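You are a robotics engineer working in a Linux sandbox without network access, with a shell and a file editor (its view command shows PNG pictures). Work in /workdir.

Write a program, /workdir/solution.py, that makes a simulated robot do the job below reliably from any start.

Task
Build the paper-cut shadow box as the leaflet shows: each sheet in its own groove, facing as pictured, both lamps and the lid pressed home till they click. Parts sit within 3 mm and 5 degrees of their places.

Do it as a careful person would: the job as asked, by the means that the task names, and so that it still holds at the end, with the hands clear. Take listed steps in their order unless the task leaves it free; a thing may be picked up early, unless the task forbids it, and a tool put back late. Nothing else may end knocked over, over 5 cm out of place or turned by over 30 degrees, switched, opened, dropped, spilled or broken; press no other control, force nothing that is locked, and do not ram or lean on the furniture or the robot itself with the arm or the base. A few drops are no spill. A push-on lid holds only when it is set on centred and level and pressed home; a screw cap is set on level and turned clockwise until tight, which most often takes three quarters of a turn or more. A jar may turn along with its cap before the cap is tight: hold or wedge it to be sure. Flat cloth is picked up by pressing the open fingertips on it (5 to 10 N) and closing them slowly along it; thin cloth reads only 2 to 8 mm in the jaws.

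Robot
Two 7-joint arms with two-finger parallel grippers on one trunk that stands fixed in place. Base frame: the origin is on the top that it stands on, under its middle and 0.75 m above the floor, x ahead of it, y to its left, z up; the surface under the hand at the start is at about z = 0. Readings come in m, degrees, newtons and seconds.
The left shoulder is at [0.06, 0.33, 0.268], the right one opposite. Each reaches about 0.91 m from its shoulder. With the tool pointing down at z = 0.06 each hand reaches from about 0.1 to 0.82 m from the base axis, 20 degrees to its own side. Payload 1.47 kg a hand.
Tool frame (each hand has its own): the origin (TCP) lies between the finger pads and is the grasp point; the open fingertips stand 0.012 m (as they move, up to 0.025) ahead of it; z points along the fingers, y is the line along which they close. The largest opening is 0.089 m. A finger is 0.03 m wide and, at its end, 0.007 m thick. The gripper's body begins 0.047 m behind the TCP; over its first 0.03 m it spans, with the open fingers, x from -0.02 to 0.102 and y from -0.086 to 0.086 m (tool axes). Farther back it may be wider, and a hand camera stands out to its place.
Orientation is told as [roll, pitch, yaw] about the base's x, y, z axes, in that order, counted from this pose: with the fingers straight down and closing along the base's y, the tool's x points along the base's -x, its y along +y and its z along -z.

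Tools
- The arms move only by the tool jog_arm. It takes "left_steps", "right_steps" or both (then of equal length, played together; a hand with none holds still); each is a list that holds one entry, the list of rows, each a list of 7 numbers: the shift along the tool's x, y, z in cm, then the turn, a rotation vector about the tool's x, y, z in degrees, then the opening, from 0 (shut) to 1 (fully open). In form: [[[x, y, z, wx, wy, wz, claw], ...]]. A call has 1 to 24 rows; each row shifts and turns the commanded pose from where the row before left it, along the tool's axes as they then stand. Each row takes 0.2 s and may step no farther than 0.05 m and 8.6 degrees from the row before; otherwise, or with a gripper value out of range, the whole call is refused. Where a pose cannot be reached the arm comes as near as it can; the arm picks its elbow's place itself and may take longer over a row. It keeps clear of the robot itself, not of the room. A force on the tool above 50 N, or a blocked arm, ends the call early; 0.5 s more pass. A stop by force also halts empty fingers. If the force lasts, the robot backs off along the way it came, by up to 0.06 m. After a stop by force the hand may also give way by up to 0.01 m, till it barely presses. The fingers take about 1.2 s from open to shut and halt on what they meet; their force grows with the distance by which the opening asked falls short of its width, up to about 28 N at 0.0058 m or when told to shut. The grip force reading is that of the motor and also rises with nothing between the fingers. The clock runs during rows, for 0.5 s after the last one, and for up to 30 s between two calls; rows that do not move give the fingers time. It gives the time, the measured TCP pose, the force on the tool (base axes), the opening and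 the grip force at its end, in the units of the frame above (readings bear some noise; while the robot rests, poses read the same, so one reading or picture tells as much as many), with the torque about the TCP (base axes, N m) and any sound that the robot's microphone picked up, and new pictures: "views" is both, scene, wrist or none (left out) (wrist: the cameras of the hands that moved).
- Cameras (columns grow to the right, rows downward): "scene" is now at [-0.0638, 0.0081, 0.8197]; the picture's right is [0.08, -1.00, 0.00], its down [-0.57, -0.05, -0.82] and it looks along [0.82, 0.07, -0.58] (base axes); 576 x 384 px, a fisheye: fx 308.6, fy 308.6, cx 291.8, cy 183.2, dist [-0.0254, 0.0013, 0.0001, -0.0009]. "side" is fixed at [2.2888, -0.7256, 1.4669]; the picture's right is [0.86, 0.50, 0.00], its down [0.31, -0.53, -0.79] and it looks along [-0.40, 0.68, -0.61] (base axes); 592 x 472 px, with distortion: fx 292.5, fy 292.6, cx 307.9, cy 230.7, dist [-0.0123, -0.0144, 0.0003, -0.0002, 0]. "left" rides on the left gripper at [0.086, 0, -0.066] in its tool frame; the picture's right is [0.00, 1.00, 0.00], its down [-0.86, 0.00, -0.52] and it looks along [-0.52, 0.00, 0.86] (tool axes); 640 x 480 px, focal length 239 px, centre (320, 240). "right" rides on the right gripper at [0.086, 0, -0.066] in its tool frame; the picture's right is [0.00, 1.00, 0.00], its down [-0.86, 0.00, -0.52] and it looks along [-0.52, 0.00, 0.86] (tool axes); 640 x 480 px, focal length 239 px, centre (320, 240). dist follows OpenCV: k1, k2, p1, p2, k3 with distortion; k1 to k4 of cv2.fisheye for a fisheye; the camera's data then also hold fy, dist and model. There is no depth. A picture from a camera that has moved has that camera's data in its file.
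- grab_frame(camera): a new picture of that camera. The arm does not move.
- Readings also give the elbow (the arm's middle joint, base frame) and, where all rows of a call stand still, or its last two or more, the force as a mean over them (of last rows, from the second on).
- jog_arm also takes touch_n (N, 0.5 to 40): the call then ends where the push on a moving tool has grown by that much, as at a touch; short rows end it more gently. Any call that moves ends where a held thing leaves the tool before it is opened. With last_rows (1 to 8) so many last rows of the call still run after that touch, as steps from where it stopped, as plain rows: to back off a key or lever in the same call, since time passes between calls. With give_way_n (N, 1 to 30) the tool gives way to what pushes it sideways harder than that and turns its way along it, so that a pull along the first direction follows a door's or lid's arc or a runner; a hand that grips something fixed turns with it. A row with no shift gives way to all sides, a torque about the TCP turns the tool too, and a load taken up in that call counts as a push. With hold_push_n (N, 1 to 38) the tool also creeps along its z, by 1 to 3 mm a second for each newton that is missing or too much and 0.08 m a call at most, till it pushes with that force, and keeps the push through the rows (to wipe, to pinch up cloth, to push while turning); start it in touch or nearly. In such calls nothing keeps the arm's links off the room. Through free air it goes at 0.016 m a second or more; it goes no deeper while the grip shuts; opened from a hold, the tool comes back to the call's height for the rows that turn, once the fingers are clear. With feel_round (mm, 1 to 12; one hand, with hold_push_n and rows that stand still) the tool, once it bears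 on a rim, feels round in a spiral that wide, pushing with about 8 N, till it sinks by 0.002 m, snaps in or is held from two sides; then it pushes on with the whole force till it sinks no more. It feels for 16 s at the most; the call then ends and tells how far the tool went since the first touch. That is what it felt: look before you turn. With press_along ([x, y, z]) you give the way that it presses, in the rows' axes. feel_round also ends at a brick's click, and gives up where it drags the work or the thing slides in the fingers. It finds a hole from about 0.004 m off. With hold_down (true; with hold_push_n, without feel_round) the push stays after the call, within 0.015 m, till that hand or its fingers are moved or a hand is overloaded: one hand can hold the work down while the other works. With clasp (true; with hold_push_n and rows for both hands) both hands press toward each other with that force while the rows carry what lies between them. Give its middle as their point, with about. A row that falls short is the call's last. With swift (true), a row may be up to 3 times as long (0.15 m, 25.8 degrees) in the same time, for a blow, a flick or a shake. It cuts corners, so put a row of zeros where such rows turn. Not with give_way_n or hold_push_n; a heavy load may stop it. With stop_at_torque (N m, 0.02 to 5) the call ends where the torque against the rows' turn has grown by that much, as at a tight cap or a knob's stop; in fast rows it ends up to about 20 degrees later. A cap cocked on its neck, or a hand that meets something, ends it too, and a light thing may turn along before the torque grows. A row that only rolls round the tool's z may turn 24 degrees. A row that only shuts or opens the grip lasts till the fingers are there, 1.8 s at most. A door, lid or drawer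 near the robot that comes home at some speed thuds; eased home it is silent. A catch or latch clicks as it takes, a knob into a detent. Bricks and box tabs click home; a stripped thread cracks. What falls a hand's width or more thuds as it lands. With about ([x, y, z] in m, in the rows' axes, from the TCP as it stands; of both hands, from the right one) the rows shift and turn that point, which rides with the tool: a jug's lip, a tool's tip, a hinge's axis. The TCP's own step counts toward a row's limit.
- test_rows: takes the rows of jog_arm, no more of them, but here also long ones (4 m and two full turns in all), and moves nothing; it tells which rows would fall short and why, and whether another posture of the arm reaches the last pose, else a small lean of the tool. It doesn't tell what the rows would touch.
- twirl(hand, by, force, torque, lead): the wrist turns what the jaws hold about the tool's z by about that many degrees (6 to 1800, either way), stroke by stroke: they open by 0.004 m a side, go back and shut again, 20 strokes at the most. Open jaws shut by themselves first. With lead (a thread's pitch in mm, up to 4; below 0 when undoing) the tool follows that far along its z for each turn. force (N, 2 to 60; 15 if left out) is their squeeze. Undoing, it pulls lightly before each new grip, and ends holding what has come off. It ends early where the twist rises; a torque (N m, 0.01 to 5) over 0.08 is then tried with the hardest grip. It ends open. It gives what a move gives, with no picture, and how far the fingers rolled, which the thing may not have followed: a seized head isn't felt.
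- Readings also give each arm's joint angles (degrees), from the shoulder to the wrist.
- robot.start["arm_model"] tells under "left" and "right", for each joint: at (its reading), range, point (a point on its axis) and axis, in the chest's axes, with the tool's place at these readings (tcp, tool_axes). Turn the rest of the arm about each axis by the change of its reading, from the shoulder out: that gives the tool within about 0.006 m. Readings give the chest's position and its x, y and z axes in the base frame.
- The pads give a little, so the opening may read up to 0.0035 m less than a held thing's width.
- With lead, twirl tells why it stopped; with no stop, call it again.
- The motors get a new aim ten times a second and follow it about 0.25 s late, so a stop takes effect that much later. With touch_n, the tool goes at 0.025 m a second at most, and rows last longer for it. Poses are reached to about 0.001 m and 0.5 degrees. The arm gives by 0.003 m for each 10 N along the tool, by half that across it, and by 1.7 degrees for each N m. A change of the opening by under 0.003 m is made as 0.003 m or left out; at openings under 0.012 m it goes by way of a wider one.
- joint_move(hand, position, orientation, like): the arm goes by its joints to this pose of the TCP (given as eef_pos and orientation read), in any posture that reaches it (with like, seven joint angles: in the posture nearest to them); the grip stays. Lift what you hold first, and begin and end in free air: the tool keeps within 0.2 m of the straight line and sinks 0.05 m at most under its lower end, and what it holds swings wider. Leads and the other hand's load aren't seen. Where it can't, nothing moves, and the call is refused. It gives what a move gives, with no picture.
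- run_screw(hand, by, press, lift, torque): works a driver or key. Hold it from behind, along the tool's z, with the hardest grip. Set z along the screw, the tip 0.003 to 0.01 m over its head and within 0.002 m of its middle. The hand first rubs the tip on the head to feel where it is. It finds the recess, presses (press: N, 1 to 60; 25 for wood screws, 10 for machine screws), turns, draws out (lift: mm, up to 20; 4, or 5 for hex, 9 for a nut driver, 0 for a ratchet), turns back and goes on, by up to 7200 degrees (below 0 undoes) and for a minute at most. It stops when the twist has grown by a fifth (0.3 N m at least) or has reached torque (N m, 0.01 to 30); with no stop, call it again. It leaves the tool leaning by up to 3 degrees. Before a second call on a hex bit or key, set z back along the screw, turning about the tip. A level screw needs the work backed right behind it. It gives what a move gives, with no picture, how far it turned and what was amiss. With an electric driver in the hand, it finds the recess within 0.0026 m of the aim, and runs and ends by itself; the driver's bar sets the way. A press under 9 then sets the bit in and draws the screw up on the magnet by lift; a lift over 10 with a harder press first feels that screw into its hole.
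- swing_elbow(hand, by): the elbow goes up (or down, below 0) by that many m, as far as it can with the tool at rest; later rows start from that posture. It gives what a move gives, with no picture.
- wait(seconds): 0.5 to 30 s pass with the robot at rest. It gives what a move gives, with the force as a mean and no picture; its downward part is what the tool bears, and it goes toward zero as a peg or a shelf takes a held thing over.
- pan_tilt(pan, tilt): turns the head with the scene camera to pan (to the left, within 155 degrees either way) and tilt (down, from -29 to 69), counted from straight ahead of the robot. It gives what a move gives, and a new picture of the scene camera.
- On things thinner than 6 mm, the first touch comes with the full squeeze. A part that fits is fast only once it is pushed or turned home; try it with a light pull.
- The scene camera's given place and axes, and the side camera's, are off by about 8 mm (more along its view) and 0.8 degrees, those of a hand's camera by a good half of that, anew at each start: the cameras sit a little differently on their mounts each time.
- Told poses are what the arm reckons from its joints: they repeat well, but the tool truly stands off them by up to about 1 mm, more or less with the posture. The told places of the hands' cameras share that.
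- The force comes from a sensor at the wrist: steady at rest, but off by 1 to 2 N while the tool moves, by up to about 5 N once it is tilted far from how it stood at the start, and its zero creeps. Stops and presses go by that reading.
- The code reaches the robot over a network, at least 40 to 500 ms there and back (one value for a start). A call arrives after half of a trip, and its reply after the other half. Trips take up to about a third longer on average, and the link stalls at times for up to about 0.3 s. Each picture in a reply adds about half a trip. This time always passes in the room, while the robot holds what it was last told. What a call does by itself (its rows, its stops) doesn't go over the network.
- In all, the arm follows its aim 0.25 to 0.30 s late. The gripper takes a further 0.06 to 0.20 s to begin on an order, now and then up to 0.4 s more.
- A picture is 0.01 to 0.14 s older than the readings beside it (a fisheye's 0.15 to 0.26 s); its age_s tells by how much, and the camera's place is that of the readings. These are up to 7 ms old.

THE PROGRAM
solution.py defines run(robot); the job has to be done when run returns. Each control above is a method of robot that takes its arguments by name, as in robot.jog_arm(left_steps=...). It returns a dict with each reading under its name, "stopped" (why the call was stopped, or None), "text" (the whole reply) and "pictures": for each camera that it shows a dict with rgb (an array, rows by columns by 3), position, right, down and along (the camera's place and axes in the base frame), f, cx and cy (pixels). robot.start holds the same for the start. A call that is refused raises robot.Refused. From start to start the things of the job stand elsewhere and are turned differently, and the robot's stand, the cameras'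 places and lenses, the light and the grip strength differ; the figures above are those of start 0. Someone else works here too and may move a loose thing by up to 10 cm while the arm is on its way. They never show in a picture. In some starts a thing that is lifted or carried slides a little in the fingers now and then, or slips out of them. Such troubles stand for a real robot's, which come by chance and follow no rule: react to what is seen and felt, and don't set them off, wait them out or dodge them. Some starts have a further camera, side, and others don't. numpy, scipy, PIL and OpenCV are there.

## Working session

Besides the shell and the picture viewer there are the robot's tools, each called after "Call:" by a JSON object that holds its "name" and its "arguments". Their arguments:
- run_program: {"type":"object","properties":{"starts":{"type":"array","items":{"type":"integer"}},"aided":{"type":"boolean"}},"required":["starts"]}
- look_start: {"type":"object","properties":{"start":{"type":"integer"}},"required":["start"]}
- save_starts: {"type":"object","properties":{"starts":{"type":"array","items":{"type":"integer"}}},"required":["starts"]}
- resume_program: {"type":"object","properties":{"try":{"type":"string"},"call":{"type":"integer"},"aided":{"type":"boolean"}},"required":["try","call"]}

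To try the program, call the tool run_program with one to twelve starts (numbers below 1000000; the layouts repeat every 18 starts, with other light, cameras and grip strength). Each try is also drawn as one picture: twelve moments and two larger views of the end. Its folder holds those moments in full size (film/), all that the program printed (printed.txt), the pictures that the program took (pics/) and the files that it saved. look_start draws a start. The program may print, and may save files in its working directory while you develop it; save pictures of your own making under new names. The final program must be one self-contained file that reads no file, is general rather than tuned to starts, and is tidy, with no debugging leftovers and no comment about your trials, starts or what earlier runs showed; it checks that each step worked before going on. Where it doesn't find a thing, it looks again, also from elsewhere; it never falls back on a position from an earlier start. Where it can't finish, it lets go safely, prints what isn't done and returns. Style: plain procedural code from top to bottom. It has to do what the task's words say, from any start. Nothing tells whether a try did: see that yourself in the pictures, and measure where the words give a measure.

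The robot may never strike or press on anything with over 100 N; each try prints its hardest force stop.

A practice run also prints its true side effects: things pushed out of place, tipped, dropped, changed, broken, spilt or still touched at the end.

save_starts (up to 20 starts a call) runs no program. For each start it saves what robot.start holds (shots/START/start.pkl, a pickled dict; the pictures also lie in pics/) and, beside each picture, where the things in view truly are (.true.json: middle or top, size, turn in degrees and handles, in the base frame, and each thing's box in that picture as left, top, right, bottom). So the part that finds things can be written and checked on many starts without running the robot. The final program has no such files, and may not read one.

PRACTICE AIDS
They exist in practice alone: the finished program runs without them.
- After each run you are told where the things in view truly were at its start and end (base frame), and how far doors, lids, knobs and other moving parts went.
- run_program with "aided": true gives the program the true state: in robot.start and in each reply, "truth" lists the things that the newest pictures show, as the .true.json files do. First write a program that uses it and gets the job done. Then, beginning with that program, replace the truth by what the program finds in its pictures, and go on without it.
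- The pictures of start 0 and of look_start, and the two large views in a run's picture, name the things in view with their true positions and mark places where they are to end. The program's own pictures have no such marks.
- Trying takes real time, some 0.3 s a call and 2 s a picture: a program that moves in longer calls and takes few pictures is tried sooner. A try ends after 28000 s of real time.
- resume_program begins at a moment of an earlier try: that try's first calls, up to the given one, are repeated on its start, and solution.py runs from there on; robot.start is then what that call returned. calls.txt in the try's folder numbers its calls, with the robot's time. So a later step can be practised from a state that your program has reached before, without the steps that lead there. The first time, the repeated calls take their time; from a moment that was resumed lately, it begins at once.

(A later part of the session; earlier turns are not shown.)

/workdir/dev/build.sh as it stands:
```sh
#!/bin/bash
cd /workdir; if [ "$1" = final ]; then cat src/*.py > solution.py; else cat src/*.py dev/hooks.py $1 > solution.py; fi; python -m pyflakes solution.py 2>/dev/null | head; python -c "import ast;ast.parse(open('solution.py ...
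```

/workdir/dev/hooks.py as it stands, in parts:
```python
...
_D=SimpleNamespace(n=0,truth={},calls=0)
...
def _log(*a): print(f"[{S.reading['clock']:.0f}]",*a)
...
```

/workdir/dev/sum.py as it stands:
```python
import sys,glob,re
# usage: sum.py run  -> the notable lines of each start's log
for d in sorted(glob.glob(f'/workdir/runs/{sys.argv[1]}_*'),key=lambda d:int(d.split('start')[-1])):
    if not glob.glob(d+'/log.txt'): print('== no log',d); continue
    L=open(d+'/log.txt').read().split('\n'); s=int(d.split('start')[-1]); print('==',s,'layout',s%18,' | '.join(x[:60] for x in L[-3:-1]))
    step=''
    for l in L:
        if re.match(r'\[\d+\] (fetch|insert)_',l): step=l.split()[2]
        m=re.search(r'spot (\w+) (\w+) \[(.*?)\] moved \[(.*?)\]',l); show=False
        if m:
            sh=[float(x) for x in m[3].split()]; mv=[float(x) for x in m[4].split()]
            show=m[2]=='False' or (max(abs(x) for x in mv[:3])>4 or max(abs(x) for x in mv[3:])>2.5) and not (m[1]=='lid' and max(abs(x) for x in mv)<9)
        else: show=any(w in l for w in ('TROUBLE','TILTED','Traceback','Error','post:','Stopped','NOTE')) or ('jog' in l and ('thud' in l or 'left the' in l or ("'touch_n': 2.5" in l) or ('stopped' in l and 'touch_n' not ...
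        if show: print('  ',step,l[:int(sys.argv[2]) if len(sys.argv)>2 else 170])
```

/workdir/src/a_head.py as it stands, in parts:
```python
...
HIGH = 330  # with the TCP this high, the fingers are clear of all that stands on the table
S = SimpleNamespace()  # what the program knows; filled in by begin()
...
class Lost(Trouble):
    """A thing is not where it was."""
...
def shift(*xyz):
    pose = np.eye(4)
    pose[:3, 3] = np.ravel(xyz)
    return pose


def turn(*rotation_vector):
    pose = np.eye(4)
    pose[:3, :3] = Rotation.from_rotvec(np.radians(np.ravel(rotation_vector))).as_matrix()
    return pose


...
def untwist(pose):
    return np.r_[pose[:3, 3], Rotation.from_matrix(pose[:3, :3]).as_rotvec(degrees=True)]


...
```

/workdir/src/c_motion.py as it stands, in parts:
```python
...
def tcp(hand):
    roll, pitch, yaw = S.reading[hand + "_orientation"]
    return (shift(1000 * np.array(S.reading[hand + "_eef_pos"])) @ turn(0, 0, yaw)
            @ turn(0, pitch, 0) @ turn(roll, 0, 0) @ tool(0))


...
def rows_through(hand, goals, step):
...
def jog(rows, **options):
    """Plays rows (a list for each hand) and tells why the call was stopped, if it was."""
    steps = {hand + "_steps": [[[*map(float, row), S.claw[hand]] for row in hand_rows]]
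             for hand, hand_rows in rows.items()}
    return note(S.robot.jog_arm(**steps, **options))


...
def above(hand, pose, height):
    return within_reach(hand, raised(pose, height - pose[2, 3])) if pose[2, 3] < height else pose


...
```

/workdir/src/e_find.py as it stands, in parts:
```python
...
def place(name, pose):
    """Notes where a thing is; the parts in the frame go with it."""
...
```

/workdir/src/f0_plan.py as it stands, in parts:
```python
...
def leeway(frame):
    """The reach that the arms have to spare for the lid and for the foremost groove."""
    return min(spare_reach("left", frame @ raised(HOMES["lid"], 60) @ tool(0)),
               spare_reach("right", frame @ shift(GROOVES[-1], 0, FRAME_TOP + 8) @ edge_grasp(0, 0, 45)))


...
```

Call:
{"name": "run_program", "arguments": {"starts": [9,10,12,13,15,16,17,8], "aided": true}}

```text
start 9: the program ran to its end; ended at 644 s after 331 calls; force stops 0; side effects: none; picture: runs/031_start9/film.png
truly, at the start (base frame, m): grooved frame middle [0.51, 0.051, 0.074], turned 93.0 degrees; gold-edged pane middle [0.559, -0.187, 0.067], turned 93.0 degrees; black fir cutout middle [0.469, -0.192, 0.067], turned 93.0 degrees; blue boat cutout middle [0.649, -0.182, 0.067], turned 93.0 degrees; green hill cutout middle [0.424, -0.195, 0.067], turned 93.0 degrees; purple mountain cutout middle [0.604, -0.184, 0.067], turned 93.0 degrees; orange sunset cutout middle [0.514, -0.19, 0.067], turned 93.0 degrees; white diffuser middle [0.379, -0.197, 0.067], turned 93.0 degrees; battery lamp middle [0.379, 0.233, 0.061], turned 93.0 degrees; battery lamp middle [0.374, 0.323, 0.061], turned 93.0 degrees; oak lid middle [0.546, 0.288, 0.031], turned 93.0 degrees; leaflet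 middle [0.178, -0.014, 0.133], turned 86.0 degrees; shadow box board middle [0.5, 0.05, 0.021], turned 93.0 degrees
truly, at the end (base frame, m): grooved frame middle [0.51, 0.05, 0.074], turned 93.0 degrees; gold-edged pane middle [0.567, 0.054, 0.079], turned 93.0 degrees; black fir cutout middle [0.555, 0.053, 0.079], turned 93.0 degrees; blue boat cutout middle [0.542, 0.052, 0.079], turned 93.0 degrees; green hill cutout middle [0.529, 0.051, 0.079], turned 93.0 degrees; purple mountain cutout middle [0.516, 0.052, 0.079], turned 93.0 degrees; orange sunset cutout middle [0.503, 0.05, 0.079], turned 93.0 degrees; white diffuser middle [0.49, 0.05, 0.079], turned 93.0 degrees; battery lamp middle [0.468, 0.012, 0.073], turned 93.0 degrees; battery lamp middle [0.464, 0.084, 0.073], turned 100.0 degrees; oak lid middle [0.51, 0.051, 0.148], turned 93.0 degrees
The shadow box is built.

start 10: the program ran to its end; ended at 717 s after 379 calls; force stops 0; side effects: none; picture: runs/031_start10/film.png
truly, at the start (base frame, m): grooved frame middle [0.56, 0.051, 0.074], turned 93.0 degrees; gold-edged pane middle [0.609, -0.187, 0.067], turned 93.0 degrees; black fir cutout middle [0.519, -0.192, 0.067], turned 93.0 degrees; blue boat cutout middle [0.699, -0.182, 0.067], turned 93.0 degrees; green hill cutout middle [0.474, -0.195, 0.067], turned 93.0 degrees; purple mountain cutout middle [0.654, -0.184, 0.067], turned 93.0 degrees; orange sunset cutout middle [0.564, -0.189, 0.067], turned 93.0 degrees; white diffuser middle [0.429, -0.197, 0.067], turned 93.0 degrees; battery lamp middle [0.429, 0.234, 0.061], turned 93.0 degrees; battery lamp middle [0.424, 0.323, 0.061], turned 93.0 degrees; oak lid middle [0.614, 0.257, 0.031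], turned 20.0 degrees; red t-shirt middle [0.582, -0.719, 0.032], its own corners (two of the hem, then the upper outer ends) [[0.66, -0.709, 0.001], [0.589, -0.722, 0.001], [0.527, -0.623, 0.001], [0.641, -0.792, 0.001]], the middle of its top edge [0.497, -0.701, 0.005], 20% lying open; tied bouquet middle [0.087, -0.622, 0.221], turned 90.0 degrees; leaflet middle [0.207, -0.002, 0.133], turned 97.0 degrees; glass jar middle [0.103, -0.615, 0.079], turned 90.0 degrees; bead spoon middle [0.441, -0.998, 0.007], turned -178.0 degrees
truly, at the end (base frame, m): grooved frame middle [0.56, 0.051, 0.074], turned 93.0 degrees; gold-edged pane middle [0.619, 0.054, 0.079], turned 93.0 degrees; black fir cutout middle [0.605, 0.054, 0.079], turned 93.0 degrees; blue boat cutout middle [0.593, 0.052, 0.079], turned 93.0 degrees; green hill cutout middle [0.58, 0.052, 0.079], turned 93.0 degrees; purple mountain cutout middle [0.567, 0.051, 0.079], turned 93.0 degrees; orange sunset cutout middle [0.554, 0.051, 0.079], turned 93.0 degrees; white diffuser middle [0.541, 0.049, 0.079], turned 93.0 degrees; oak lid middle [0.56, 0.051, 0.147], turned -87.0 degrees
The shadow box is built.

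start 12: the program ran to its end; ended at 418 s after 202 calls; force stops 0; side effects: none; picture: runs/031_start12/film.png
truly, at the start (base frame, m): grooved frame middle [0.56, 0.051, 0.074], turned 93.0 degrees; gold-edged pane middle [0.609, -0.187, 0.067], turned 93.0 degrees; black fir cutout middle [0.519, -0.192, 0.067], turned 93.0 degrees; blue boat cutout middle [0.699, -0.182, 0.067], turned 93.0 degrees; green hill cutout middle [0.474, -0.195, 0.067], turned 93.0 degrees; purple mountain cutout middle [0.654, -0.184, 0.067], turned 93.0 degrees; orange sunset cutout middle [0.564, -0.189, 0.067], turned 93.0 degrees; white diffuser middle [0.429, -0.197, 0.067], turned 93.0 degrees; battery lamp middle [0.429, 0.234, 0.061], turned 93.0 degrees; battery lamp middle [0.424, 0.323, 0.061], turned 93.0 degrees; oak lid middle [0.572, 0.303, 0.031], turned -37.0 degrees; leaflet middle [0.242, -0.034, 0.133], turned 93.0 degrees; shadow box board middle [0.55, 0.05, 0.021], turned 93.0 degrees
truly, at the end (base frame, m): grooved frame middle [0.56, 0.051, 0.074], turned 93.0 degrees; gold-edged pane middle [0.609, -0.187, 0.067], turned 93.0 degrees; black fir cutout middle [0.519, -0.192, 0.067], turned 93.0 degrees; blue boat cutout middle [0.699, -0.182, 0.067], turned 93.0 degrees; green hill cutout middle [0.474, -0.195, 0.067], turned 93.0 degrees; purple mountain cutout middle [0.647, 0.064, 0.022], turned -178.0 degrees; orange sunset cutout middle [0.553, 0.05, 0.079], turned 93.0 degrees; white diffuser middle [0.541, 0.049, 0.079], turned 93.0 degrees; battery lamp middle [0.519, 0.012, 0.073], turned 93.0 degrees; battery lamp middle [0.514, 0.084, 0.073], turned 93.0 degrees; oak lid middle [0.572, 0.303, 0.031], turned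 -37.0 degrees
Not done: purple mountain, green hill, blue boat, black fir, gold pane, lid

start 13: the program ran to its end; ended at 741 s after 318 calls; force stops 0; side effects: none; picture: runs/031_start13/film.png
truly, at the start (base frame, m): grooved frame middle [0.61, 0.051, 0.074], turned 93.0 degrees; gold-edged pane middle [0.659, -0.187, 0.067], turned 93.0 degrees; black fir cutout middle [0.569, -0.192, 0.067], turned 93.0 degrees; blue boat cutout middle [0.749, -0.182, 0.067], turned 93.0 degrees; green hill cutout middle [0.524, -0.195, 0.067], turned 93.0 degrees; purple mountain cutout middle [0.704, -0.184, 0.067], turned 93.0 degrees; orange sunset cutout middle [0.614, -0.19, 0.067], turned 93.0 degrees; white diffuser middle [0.479, -0.197, 0.067], turned 93.0 degrees; battery lamp middle [0.479, 0.233, 0.061], turned 93.0 degrees; battery lamp middle [0.474, 0.323, 0.061], turned 93.0 degrees; oak lid middle [0.703, 0.333, 0.03], turned -78.0 degrees; leaflet middle [0.287, 0.089, 0.133], turned 89.0 degrees; shadow box board middle [0.6, 0.05, 0.021], turned 93.0 degrees; tied bouquet middle [0.137, -0.622, 0.221], turned 90.0 degrees
truly, at the end (base frame, m): grooved frame middle [0.61, 0.051, 0.074], turned 93.0 degrees; gold-edged pane middle [0.669, 0.054, 0.079], turned 93.0 degrees; black fir cutout middle [0.655, 0.054, 0.079], turned 93.0 degrees; blue boat cutout middle [0.642, 0.053, 0.079], turned 93.0 degrees; green hill cutout middle [0.63, 0.051, 0.079], turned 93.0 degrees; purple mountain cutout middle [0.617, 0.051, 0.079], turned 93.0 degrees; orange sunset cutout middle [0.603, 0.05, 0.079], turned 93.0 degrees; white diffuser middle [0.59, 0.049, 0.079], turned 93.0 degrees; battery lamp middle [0.569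, 0.012, 0.073], turned 93.0 degrees; battery lamp middle [0.565, 0.084, 0.073], turned 93.0 degrees; oak lid middle [0.61, 0.051, 0.147], turned -87.0 degrees; tied bouquet middle [0.137, -0.622, 0.221], turned 90.0 degrees; leaflet middle [0.287, 0.089, 0.133], turned 89.0 degrees
The shadow box is built.

start 15: the program ran to its end; ended at 755 s after 342 calls; force stops 0; side effects: none; picture: runs/031_start15/film.png
truly, at the start (base frame, m): grooved frame middle [0.51, 0.001, 0.074], turned 93.0 degrees; gold-edged pane middle [0.559, -0.237, 0.067], turned 93.0 degrees; black fir cutout middle [0.469, -0.242, 0.067], turned 93.0 degrees; blue boat cutout middle [0.649, -0.232, 0.067], turned 93.0 degrees; green hill cutout middle [0.424, -0.245, 0.067], turned 93.0 degrees; purple mountain cutout middle [0.604, -0.234, 0.067], turned 93.0 degrees; orange sunset cutout middle [0.514, -0.239, 0.067], turned 93.0 degrees; white diffuser middle [0.379, -0.247, 0.067], turned 93.0 degrees; battery lamp middle [0.379, 0.184, 0.061], turned 93.0 degrees; battery lamp middle [0.374, 0.273, 0.061], turned 93.0 degrees; oak lid middle [0.513, 0.254, 0.031], turned 103.0 degrees; leaflet middle [0.193, -0.025, 0.133], turned 91.0 degrees; shadow box board middle [0.5, 0.0, 0.021], turned 93.0 degrees
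truly, at the end (base frame, m): grooved frame middle [0.51, 0.001, 0.074], turned 93.0 degrees; gold-edged pane middle [0.568, 0.003, 0.079], turned 93.0 degrees; black fir cutout middle [0.555, 0.003, 0.079], turned 93.0 degrees; blue boat cutout middle [0.542, 0.002, 0.079], turned 93.0 degrees; green hill cutout middle [0.529, 0.001, 0.079], turned 93.0 degrees; purple mountain cutout middle [0.516, 0.001, 0.079], turned 93.0 degrees; orange sunset cutout middle [0.503, -0.001, 0.079], turned 93.0 degrees; white diffuser middle [0.491, -0.001, 0.079], turned 93.0 degrees; battery lamp middle [0.468, -0.038, 0.073], turned 93.0 degrees; battery lamp middle [0.464, 0.034, 0.073], turned 93.0 degrees; oak lid middle [0.511, 0.001, 0.148], turned 93.0 degrees
The shadow box is built.

start 16: the program ran to its end; ended at 724 s after 390 calls; force stops 0; side effects: none; picture: runs/031_start16/film.png
truly, at the start (base frame, m): grooved frame middle [0.61, 0.001, 0.074], turned 93.0 degrees; gold-edged pane middle [0.659, -0.237, 0.067], turned 93.0 degrees; black fir cutout middle [0.569, -0.242, 0.067], turned 93.0 degrees; blue boat cutout middle [0.749, -0.232, 0.067], turned 93.0 degrees; green hill cutout middle [0.524, -0.245, 0.067], turned 93.0 degrees; purple mountain cutout middle [0.704, -0.234, 0.067], turned 93.0 degrees; orange sunset cutout middle [0.614, -0.24, 0.067], turned 93.0 degrees; white diffuser middle [0.479, -0.247, 0.067], turned 93.0 degrees; battery lamp middle [0.479, 0.183, 0.061], turned 93.0 degrees; battery lamp middle [0.474, 0.273, 0.061], turned 93.0 degrees; oak lid middle [0.663, 0.234, 0.031], turned -132.0 degrees; tied bouquet middle [0.137, -0.672, 0.221], turned 90.0 degrees; leaflet middle [0.275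, 0.065, 0.133], turned 93.0 degrees; glass jar middle [0.153, -0.665, 0.079], turned 90.0 degrees; shadow box board middle [0.6, 0.0, 0.021], turned 93.0 degrees
truly, at the end (base frame, m): grooved frame middle [0.609, 0.0, 0.074], turned 93.0 degrees; gold-edged pane middle [0.667, 0.003, 0.079], turned 93.0 degrees; black fir cutout middle [0.655, 0.003, 0.079], turned 93.0 degrees; blue boat cutout middle [0.642, 0.002, 0.079], turned 93.0 degrees; green hill cutout middle [0.629, 0.0, 0.079], turned 93.0 degrees; purple mountain cutout middle [0.616, 0.001, 0.079], turned 93.0 degrees; orange sunset cutout middle [0.603, 0.0, 0.079], turned 93.0 degrees; white diffuser middle [0.59, -0.001, 0.079], turned 93.0 degrees; battery lamp middle [0.564, 0.034, 0.073], turned 93.0 degrees; oak lid middle [0.609, 0.0, 0.148], turned 93.0 degrees; leaflet middle [0.275, 0.065, 0.133], turned 93.0 degrees; tied bouquet middle [0.137, -0.672, 0.221], turned 90.0 degrees
The shadow box is built.

start 17: the program ran to its end; ended at 831 s after 389 calls; force stops 0; side effects: none; picture: runs/031_start17/film.png
truly, at the start (base frame, m): grooved frame middle [0.66, 0.001, 0.074], turned 93.0 degrees; gold-edged pane middle [0.709, -0.237, 0.067], turned 93.0 degrees; black fir cutout middle [0.619, -0.242, 0.067], turned 93.0 degrees; blue boat cutout middle [0.799, -0.232, 0.067], turned 93.0 degrees; green hill cutout middle [0.574, -0.245, 0.067], turned 93.0 degrees; purple mountain cutout middle [0.754, -0.234, 0.067], turned 93.0 degrees; orange sunset cutout middle [0.664, -0.24, 0.067], turned 93.0 degrees; white diffuser middle [0.529, -0.247, 0.067], turned 93.0 degrees; battery lamp middle [0.529, 0.183, 0.061], turned 93.0 degrees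; battery lamp middle [0.524, 0.273, 0.061], turned 93.0 degrees; oak lid middle [0.687, 0.238, 0.031], turned 127.0 degrees; leaflet middle [0.32, 0.084, 0.133], turned 100.0 degrees; shadow box board middle [0.65, 0.0, 0.021], turned 93.0 degrees
truly, at the end (base frame, m): grooved frame middle [0.66, 0.001, 0.074], turned 93.0 degrees; gold-edged pane middle [0.718, 0.004, 0.079], turned 93.0 degrees; black fir cutout middle [0.705, 0.003, 0.079], turned 93.0 degrees; blue boat cutout middle [0.692, 0.003, 0.079], turned 93.0 degrees; green hill cutout middle [0.679, 0.002, 0.079], turned 94.0 degrees; purple mountain cutout middle [0.666, 0.0, 0.079], turned 93.0 degrees; orange sunset cutout middle [0.653, 0.0, 0.079], turned 93.0 degrees; white diffuser middle [0.641, -0.002, 0.079], turned 93.0 degrees; battery lamp middle [0.618, -0.038, 0.073], turned 93.0 degrees; battery lamp middle [0.614, 0.034, 0.073], turned 93.0 degrees; oak lid middle [0.66, 0.001, 0.148], turned 93.0 degrees; leaflet middle [0.32, 0.084, 0.133], turned 100.0 degrees; tied bouquet middle [0.187, -0.672, 0.221], turned 90.0 degrees
The shadow box is built.

start 8: the program ran to its end; ended at 785 s after 415 calls; force stops 0; side effects: none; picture: runs/031_start8/film.png
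truly, at the start (base frame, m): grooved frame middle [0.56, 0.001, 0.074], turned 93.0 degrees; gold-edged pane middle [0.609, -0.237, 0.067], turned 93.0 degrees; black fir cutout middle [0.519, -0.242, 0.067], turned 93.0 degrees; blue boat cutout middle [0.699, -0.232, 0.067], turned 93.0 degrees; green hill cutout middle [0.474, -0.245, 0.067], turned 93.0 degrees; purple mountain cutout middle [0.654, -0.234, 0.067], turned 93.0 degrees; orange sunset cutout middle [0.564, -0.239, 0.067], turned 93.0 degrees; white diffuser middle [0.429, -0.247, 0.067], turned 93.0 degrees; battery lamp middle [0.429, 0.184, 0.061], turned 93.0 degrees; battery lamp middle [0.424, 0.273, 0.061], turned 93.0 degrees; oak lid middle [0.626, 0.226, 0.031], turned 11.0 degrees; tied bouquet middle [0.087, -0.672, 0.221], turned 90.0 degrees; leaflet middle [0.228, 0.034, 0.133], turned 86.0 degrees; glass jar middle [0.103, -0.665, 0.079], turned 90.0 degrees; shadow box board middle [0.55, 0.0, 0.021], turned 93.0 degrees
truly, at the end (base frame, m): grooved frame middle [0.561, 0.0, 0.074], turned 93.0 degrees; gold-edged pane middle [0.619, 0.004, 0.079], turned -87.0 degrees; black fir cutout middle [0.606, 0.003, 0.079], turned 94.0 degrees; blue boat cutout middle [0.593, 0.002, 0.079], turned 94.0 degrees; green hill cutout middle [0.58, 0.001, 0.079], turned 94.0 degrees; purple mountain cutout middle [0.567, 0.0, 0.079], turned 94.0 degrees; orange sunset cutout middle [0.554, -0.001, 0.079], turned 93.0 degrees; white diffuser middle [0.541, -0.001, 0.079], turned 93.0 degrees; oak lid middle [0.561, 0.001, 0.148], turned -87.0 degrees
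The shadow box is built.
```

```bash
cd /workdir; python dev/sum.py 031 150 | grep -v "jog r {}.*thud\|is not where it was"
```

```text
== 8 layout 8 The shadow box is built. | rss 322 cpu 35 el [367, 453] t 785
   white [191] NOTE dropped white diffuser [ -21. -220.  137.]
   white [216]   NOTE found white diffuser in frame axes [ -20.6 -221.4   18.4   15.3   -0.1   -0.1] v25 ([0.554, -0.237, 0.083], 15, 'err', array([-0.,  0.,  
   white [216]   NOTE plan slants 0 15 goal [-135.    0.    0.   -0.   -0.    0.]
   white [267]   NOTE found white diffuser in frame axes [-144.6 -238.6   -0.3    0.2   -2.3   -0.1] v29 ([0.428, -0.247, 0.067], 2, 'err', array([-0., -0., -0
   blue [409]   jog r {} [ 699.  -242.7  263.7] F [-0.1, 0.7, -0.5] T [-0.07, -0.02, 0.01] op 0.0 ['stopped in row 4 (right hand): the held thing left the too
   blue [432]   NOTE found blue boat in frame axes [ 124.3 -242.    15.1  -13.3   -0.2    0.8] v52 ([0.699, -0.221, 0.081], 13, 'err', array([ 0.,  0., -0.]))
   blue [432]   NOTE plan slants 13 0 goal [-0.  0.  0. -0. -0.  0.]
   blue [483]   NOTE found blue boat in frame axes [ -11.3 -240.8   -0.9    0.     1.4   -0.1] v56 ([0.566, -0.24, 0.067], 2, 'err', array([ 0., -1., -1.]))
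   gold [565] NOTE dropped gold pane [  58. -110.  134.]
   gold [589]   NOTE found gold pane in frame axes [  56.8 -406.    57.9   90.2   -0.2   -0.3] v68 ([0.645, -0.455, 0.072], 90, 'err', array([ 0., -1., -2.]))
   gold [589]   NOTE plan slants 30 60 goal [-45.   0.  -0.  -0.  -0.   0.]
   gold [613]   swing right NOTE held [-13.  36.  -9.  47.   5.  98.  63.] -> [ 38.  17.  -0.  90. -49. 109. 124.] [-0.  0. -1.  0.  0.  0.] []
   gold [648]   NOTE found gold pane in frame axes [ -56.8 -237.3   -2.7    0.1   -0.2   -0.2] v72 ([0.518, -0.24, 0.067], 180, 'err', array([ 1.,  0., -3.]))
   gold [671]   jog r {} [ 518.6 -249.9  244.6] F [-1.0, 1.2, -0.6] T [-0.13, -0.15, -0.05] op 0.0 ['stopped in row 4 (right hand): the held thing left the to
   gold [693]   NOTE found gold pane in frame axes [ -56.1 -236.9   -1.4   -0.1    1.3   -0.2] v77 ([0.52, -0.239, 0.067], 178, 'err', array([ 1., -0., -2.]))
== 9 layout 9 The shadow box is built. | rss 322 cpu 27 el [426, 430] t 644
   purple [250] NOTE dropped purple mountain [   6. -109.  135.]
   purple [275]   NOTE found purple mountain in frame axes [   4.9 -246.1  128.   159.8   -0.3    0.2] v31 ([0.531, -0.215, 0.088], 160, 'err', array([-1.,  2.,
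   purple [275]   NOTE plan slants 40 30 goal [  0. -11.  72.  90.   0.  -0.]
   purple [332]   NOTE found purple mountain in frame axes [ -10.7 -270.    71.4   90.2    0.     0.2] v35 ([0.519, -0.275, 0.084], 90, 'err', array([-1.,  1., 
   purple [332]   NOTE plan slants 45 45 goal [ 0. -0.  0. -0. -0. -0.]
   purple [355]   swing right NOTE held [  5.  -3.  -6. 100.  -0.  83.  86.] -> [ 38.  17.   0.  83. -37. 107. 122.] [ 0. -0. -1.  0.  0. -0.] []
   purple [392]   NOTE found purple mountain in frame axes [ -10.8 -237.1   -2.1   -0.1   -0.4    0.3] v39 ([0.513, -0.187, 0.067], 0, 'err', array([-1.,  1., -
   lid [572]   TROUBLE in fetch_lid : the fingers did not get it
   lid [600]   NOTE found lid in frame axes [-15.3 251.4   1.   -0.1  -0.1   2.8] v60 None
== 10 layout 10 The shadow box is built. | rss 322 cpu 33 el [429, 391] t 717
   white [196] NOTE dropped white diffuser [ -82. -229.  136.]
   white [220]   NOTE found white diffuser in frame axes [ -82.8 -229.2   30.5    0.     0.     0.3] v26 ([0.489, -0.184, 0.097], 0, 'err', array([ 2.,  1., -1
   white [220]   NOTE plan slants 0 0 goal [-135.   -0.    0.   -0.   -0.   -0.]
   white [274]   NOTE found white diffuser in frame axes [-143.3 -236.9    1.1    0.2   -0.5   -0.4] v30 ([0.429, -0.195, 0.067], 0, 'err', array([ 1.,  0., -0
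   green [391] NOTE dropped green hill [  20. -111.  135.]
   green [416]   NOTE found green hill in frame axes [  16.9 -252.5  129.5  155.9   -0.7    0.9] v49 ([0.594, -0.223, 0.091], 156, 'err', array([ 0.,  1., -1.]
   green [416]   NOTE plan slants 36 30 goal [  0. -11.  72.  90.  -0.   0.]
   green [471]   NOTE found green hill in frame axes [  -5.8 -251.    71.4   90.3    2.    -2.6] v53 ([0.572, -0.255, 0.083], 90, 'err', array([ 1.,  1., -1.])
   green [471]   NOTE plan slants 45 45 goal [ 0.  0.  0. -0. -0. -0.]
   green [494]   swing right NOTE held [ 18.   9. -18.  86.   3.  85.  89.] -> [ 36.  26.  -1.  70. -38. 107. 118.] [ 0.  0. -0.  0. -0.  0.] []
   green [530]   NOTE found green hill in frame axes [ -11.8 -238.1   -0.9   -0.     3.1   -0.1] v57 ([0.566, -0.187, 0.067], 2, 'err', array([ 0.,  1., -2.]))
== 12 layout 12 Not done: purple mountain, green hill, blue boat, black fir, | rss 322 cpu 22 el [411, 420] t 418
   purple [264] NOTE dropped purple mountain [  8. -73. 134.]
   purple [292]   NOTE found purple mountain in frame axes [ 85.5 -46.7  13.  -64.2  76.8  74.8] v34 ([0.647, 0.064, 0.022], 90, 'err', array([-1., -0.,  1.]))
   purple [292]   TROUBLE in stand_up : the fingers cannot get at it where it lies
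   purple [292]   TROUBLE in fetch_sheet : the fingers cannot get at it where it lies
   purple [321]   NOTE found purple mountain in frame axes [ 85.6 -46.7  13.4 -64.4  76.8  74.8] v38 ([0.647, 0.064, 0.022], 90, 'err', array([-1., -0.,  1.]))
   purple [321]   TROUBLE in stand_up : the fingers cannot get at it where it lies
   purple [321]   TROUBLE in fetch_sheet : the fingers cannot get at it where it lies
   purple [349]   NOTE found purple mountain in frame axes [ 85.5 -46.9  13.3 -64.4  76.8  74.7] v42 ([0.647, 0.064, 0.022], 90, 'err', array([-1., -0.,  1.]))
   purple [349]   TROUBLE in stand_up : the fingers cannot get at it where it lies
   purple [349]   TROUBLE in fetch_sheet : the fingers cannot get at it where it lies
   purple [378]   NOTE found purple mountain in frame axes [ 85.8 -46.8  13.2 -64.4  76.8  74.6] v46 ([0.647, 0.064, 0.022], 90, 'err', array([-1., -0.,  1.]))
   purple [378]   TROUBLE in stand_up : the fingers cannot get at it where it lies
   purple [378]   TROUBLE in fetch_sheet : the fingers cannot get at it where it lies
   purple [407]   NOTE found purple mountain in frame axes [ 85.8 -46.7  13.5 -64.4  77.   74.7] v50 ([0.647, 0.064, 0.022], 90, 'err', array([-1., -0.,  1.]))
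   purple [407]   TROUBLE in stand_up : the fingers cannot get at it where it lies
   purple [407]   TROUBLE in fetch_sheet : the fingers cannot get at it where it lies
   purple Stopped: the purple mountain would not go in.
== 13 layout 13 The shadow box is built. | rss 322 cpu 23 el [473, 449] t 741
   white [240]   jog r {} [ 478.9 -208.   240.5] F [0.1, 0.0, -0.2] T [-0.01, -0.02, -0.02] op 0.0 ['stopped in row 4 (right hand): the held thing left the too
   white [268]   NOTE found white diffuser in frame axes [-145.  -238.4    1.2    0.1   -0.2   -0.1] v26 ([0.479, -0.196, 0.067], 0, 'err', array([-0.,  0.,  1
   purple [373] NOTE dropped purple mountain [   6. -220.  136.]
   purple [402]   NOTE found purple mountain in frame axes [   6.5 -222.    18.7   15.3    0.1    1.2] v39 ([0.631, -0.185, 0.083], 15, 'err', array([-1.,  0., 
   purple [402]   NOTE plan slants 0 15 goal [-135.   -0.    0.   -0.   -0.    0.]
   purple [467]   NOTE found purple mountain in frame axes [-145.5 -239.7    0.3    0.1    1.6    0.1] v43 ([0.48, -0.197, 0.067], 2, 'err', array([ 0.,  0., -0
== 15 layout 15 The shadow box is built. | rss 322 cpu 24 el [377, 461] t 754
   orange [260] NOTE dropped orange sunset [ -7. -36. 133.]
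   orange [289]   NOTE found orange sunset in frame axes [ -6.8 -43.4  99.  -40.7  -1.4  -0.5] v30 ([0.504, -0.007, 0.152], 41, 'err', array([-1., -0., -0.]))
   orange [289]   NOTE plan slants 26 15 goal [0. 0. 0. 0. 0. 0.]
   orange [348]   NOTE found orange sunset in frame axes [ -10.8 -239.6    0.5    0.    -0.1   -0. ] v34 ([0.514, -0.239, 0.067], 0, 'err', array([-0., -0., -0.
   gold [553] NOTE dropped gold pane [ 58. -38. 132.]
   gold [582]   NOTE found gold pane in frame axes [ 57.5 -44.9  98.6 -41.8   0.7   0.3] v58 ([0.569, -0.006, 0.152], 42, 'err', array([-0.,  1., -1.]))
   gold [582]   NOTE plan slants 12 30 goal [0. 0. 0. 0. 0. 0.]
   gold [642]   NOTE found gold pane in frame axes [  -8.7 -239.7   -1.7   -0.1    1.7    0.5] v62 ([0.516, -0.239, 0.067], 2, 'err', array([-0., -1., -2.]))
== 16 layout 16 The shadow box is built. | rss 322 cpu 30 el [423, 387] t 724
   orange [220] NOTE dropped orange sunset [  -7. -183.  136.]
   orange [245]   NOTE found orange sunset in frame axes [  -6.4 -199.9   19.5   17.8  -28.4    5.7] v31 ([0.592, -0.218, 0.077], 34, 'err', array([ 0., -1., -1
   orange [245]   NOTE plan slants 31 30 goal [-135.    0.    0.    0.    0.   -0.]
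   orange [268]   swing right NOTE held [ 25.   3.  -6.  94.   0.  84. -69.] -> [ 34.   4.   2.  94. -25.  98. -58.] [ 0.  0. -1.  0.  0. -0.] []
   orange [296]   NOTE found orange sunset in frame axes [-145.4 -238.8   -0.2    0.2    0.1    0.2] v35 ([0.479, -0.246, 0.067], 0, 'err', array([ 1., -1., -1.
   blue [406] NOTE dropped blue boat [  68. -226.  136.]
   blue [431]   NOTE found blue boat in frame axes [  66.8 -219.5   18.7   15.9  -18.7    0.8] v51 ([0.672, -0.231, 0.081], 25, 'err', array([ 0., -1., -1.]))
   blue [431]   NOTE plan slants 19 15 goal [-90.   0.   0.   0.   0.  -0.]
   blue [480]   NOTE found blue boat in frame axes [ -98.8 -239.5   -0.1    0.    -1.9    0.1] v55 ([0.523, -0.245, 0.067], 2, 'err', array([-0., -0., -1.]))
   black [530] NOTE dropped black fir [  45. -183.  135.]
   black [555]   NOTE found black fir in frame axes [  44.9 -181.4   28.7   24.7   -6.5    0.5] v63 ([0.66, -0.202, 0.09], 25, 'err', array([ 0., -1., -0.]))
   black [555]   NOTE plan slants 12 15 goal [-90.   0.   0.   0.   0.  -0.]
   black [607]   NOTE found black fir in frame axes [ -99.3 -240.3   -0.1    0.    -1.9    0.2] v67 ([0.522, -0.245, 0.067], 2, 'err', array([ 0., -1., -1.]))
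   gold [650]   v71 spot gold True [81.] moved [ 0.8  0.5  0.   0.2 -2.6 -0.1] 0.1s
   gold [660]   v72 spot gold True [87. 30. 89.] moved [ 0.2  1.8 -5.   0.  -0.   0. ] 0.0s
   lid [705]   swing left NOTE held [10. 30. -2. 60.  1. 90. 86.] -> [ 30.  40.   1.  44.  -0.  95. -27.] [ 0.  0. -0. -0. -0. -0.] []
== 17 layout 17 The shadow box is built. | rss 321 cpu 31 el [406, 441] t 831
   white [213] NOTE dropped white diffuser [ -20. -220.  137.]
   white [239]   NOTE found white diffuser in frame axes [ -20.3 -221.3   20.2   15.6   -0.1   -0.4] v25 ([0.653, -0.237, 0.083], 15, 'err', array([1., 1., 0.]
   white [239]   NOTE plan slants 1 15 goal [-135.    0.    0.   -0.   -0.   -0.]
   white [296]   NOTE found white diffuser in frame axes [-144.7 -237.4    0.7    0.2   -0.3   -0.4] v29 ([0.529, -0.246, 0.067], 0, 'err', array([ 1.,  1., -1
   blue [464] NOTE dropped blue boat [  73. -227.  136.]
   blue [496]   NOTE found blue boat in frame axes [  74.3 -220.9   18.8   16.5  -23.3    2.8] v51 ([0.726, -0.233, 0.079], 29, 'err', array([ 1.,  1., -1.]))
   blue [496]   NOTE plan slants 27 30 goal [-135.    0.    0.   -0.   -0.   -0.]
   blue [551]   NOTE found blue boat in frame axes [-144.2 -238.9   -0.5    0.1   -0.4    0.1] v55 ([0.529, -0.246, 0.067], 0, 'err', array([ 0.,  1., -2.]))
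   black [609] NOTE dropped black fir [  46. -184.  135.]
   black [636]   NOTE found black fir in frame axes [  45.7 -181.4   28.3   24.8   -0.3    0.8] v63 ([0.717, -0.202, 0.091], 24, 'err', array([ 0.,  2., -2.]))
   black [636]   NOTE plan slants 10 15 goal [-135.    0.    0.   -0.   -0.   -0.]
   black [696]   NOTE found black fir in frame axes [-144.  -238.1   -0.5    0.2   -2.2    0.1] v67 ([0.527, -0.246, 0.067], 2, 'err', array([ 1.,  1., -2.]))
```

```bash
cd /workdir; cat > dev/x_move.py <<'EOF'

_D.rng=None; _D.hit=set()
def _rng():
    if _D.rng is None: _D.rng=np.random.default_rng(int(S.robot.start['pictures']['left']['rgb'].sum())+3)
    return _D.rng
def _nudge(name,far=90):
    r=_rng(); a=r.uniform(0,6.28); d=r.uniform(40,far); t=shift(d*np.cos(a),d*np.sin(a),0)@turn(0,0,r.uniform(-15,15))
    if name=='frame' and leeway(S.things[name]@t)<5: return
    place(name,S.things[name]@t); _log('NOTE belief moved',name,untwist(t).round())
def _before(fn,what,p):
    f=globals()[fn]
    def g(name):
        if (fn,name) not in _D.hit and _rng().random()<p: _nudge(what or name)
        _D.hit.add((fn,name)); return f(name)
    globals()[fn]=g
_before('fetch_lamp',None,.3); _before('insert_lamp','frame',.5); _before('insert_sheet','frame',.25); _before('insert_lid','frame',.6)
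_go3=go_over
_D.ld=False
def go_over(hand,goal,height=HIGH):
    name=S.held.get(hand,[None])[0]
    if name=='lid' and not _D.ld and height==205:
        _D.ld=True
        rows=rows_through(hand,[above(hand,S.aim[hand],height),above(hand,goal,height)],40)[:24]
        n=int(_rng().integers(2,len(rows)+1)); jog({hand:rows[:n]}); S.aim[hand]=tcp(hand); S.things[name]=tcp(hand)@S.held[hand][1]
        _log('NOTE dropped',name,untwist(inv(S.things['frame'])@S.things[name]).round())
        S.claw[hand]=.45; jog({hand:[np.zeros(6)]*3}); del S.held[hand]; raise Lost(name)
    return _go3(hand,goal,height)
EOF
dev/build.sh dev/x_move.py
```

```text
1620 solution.py
```

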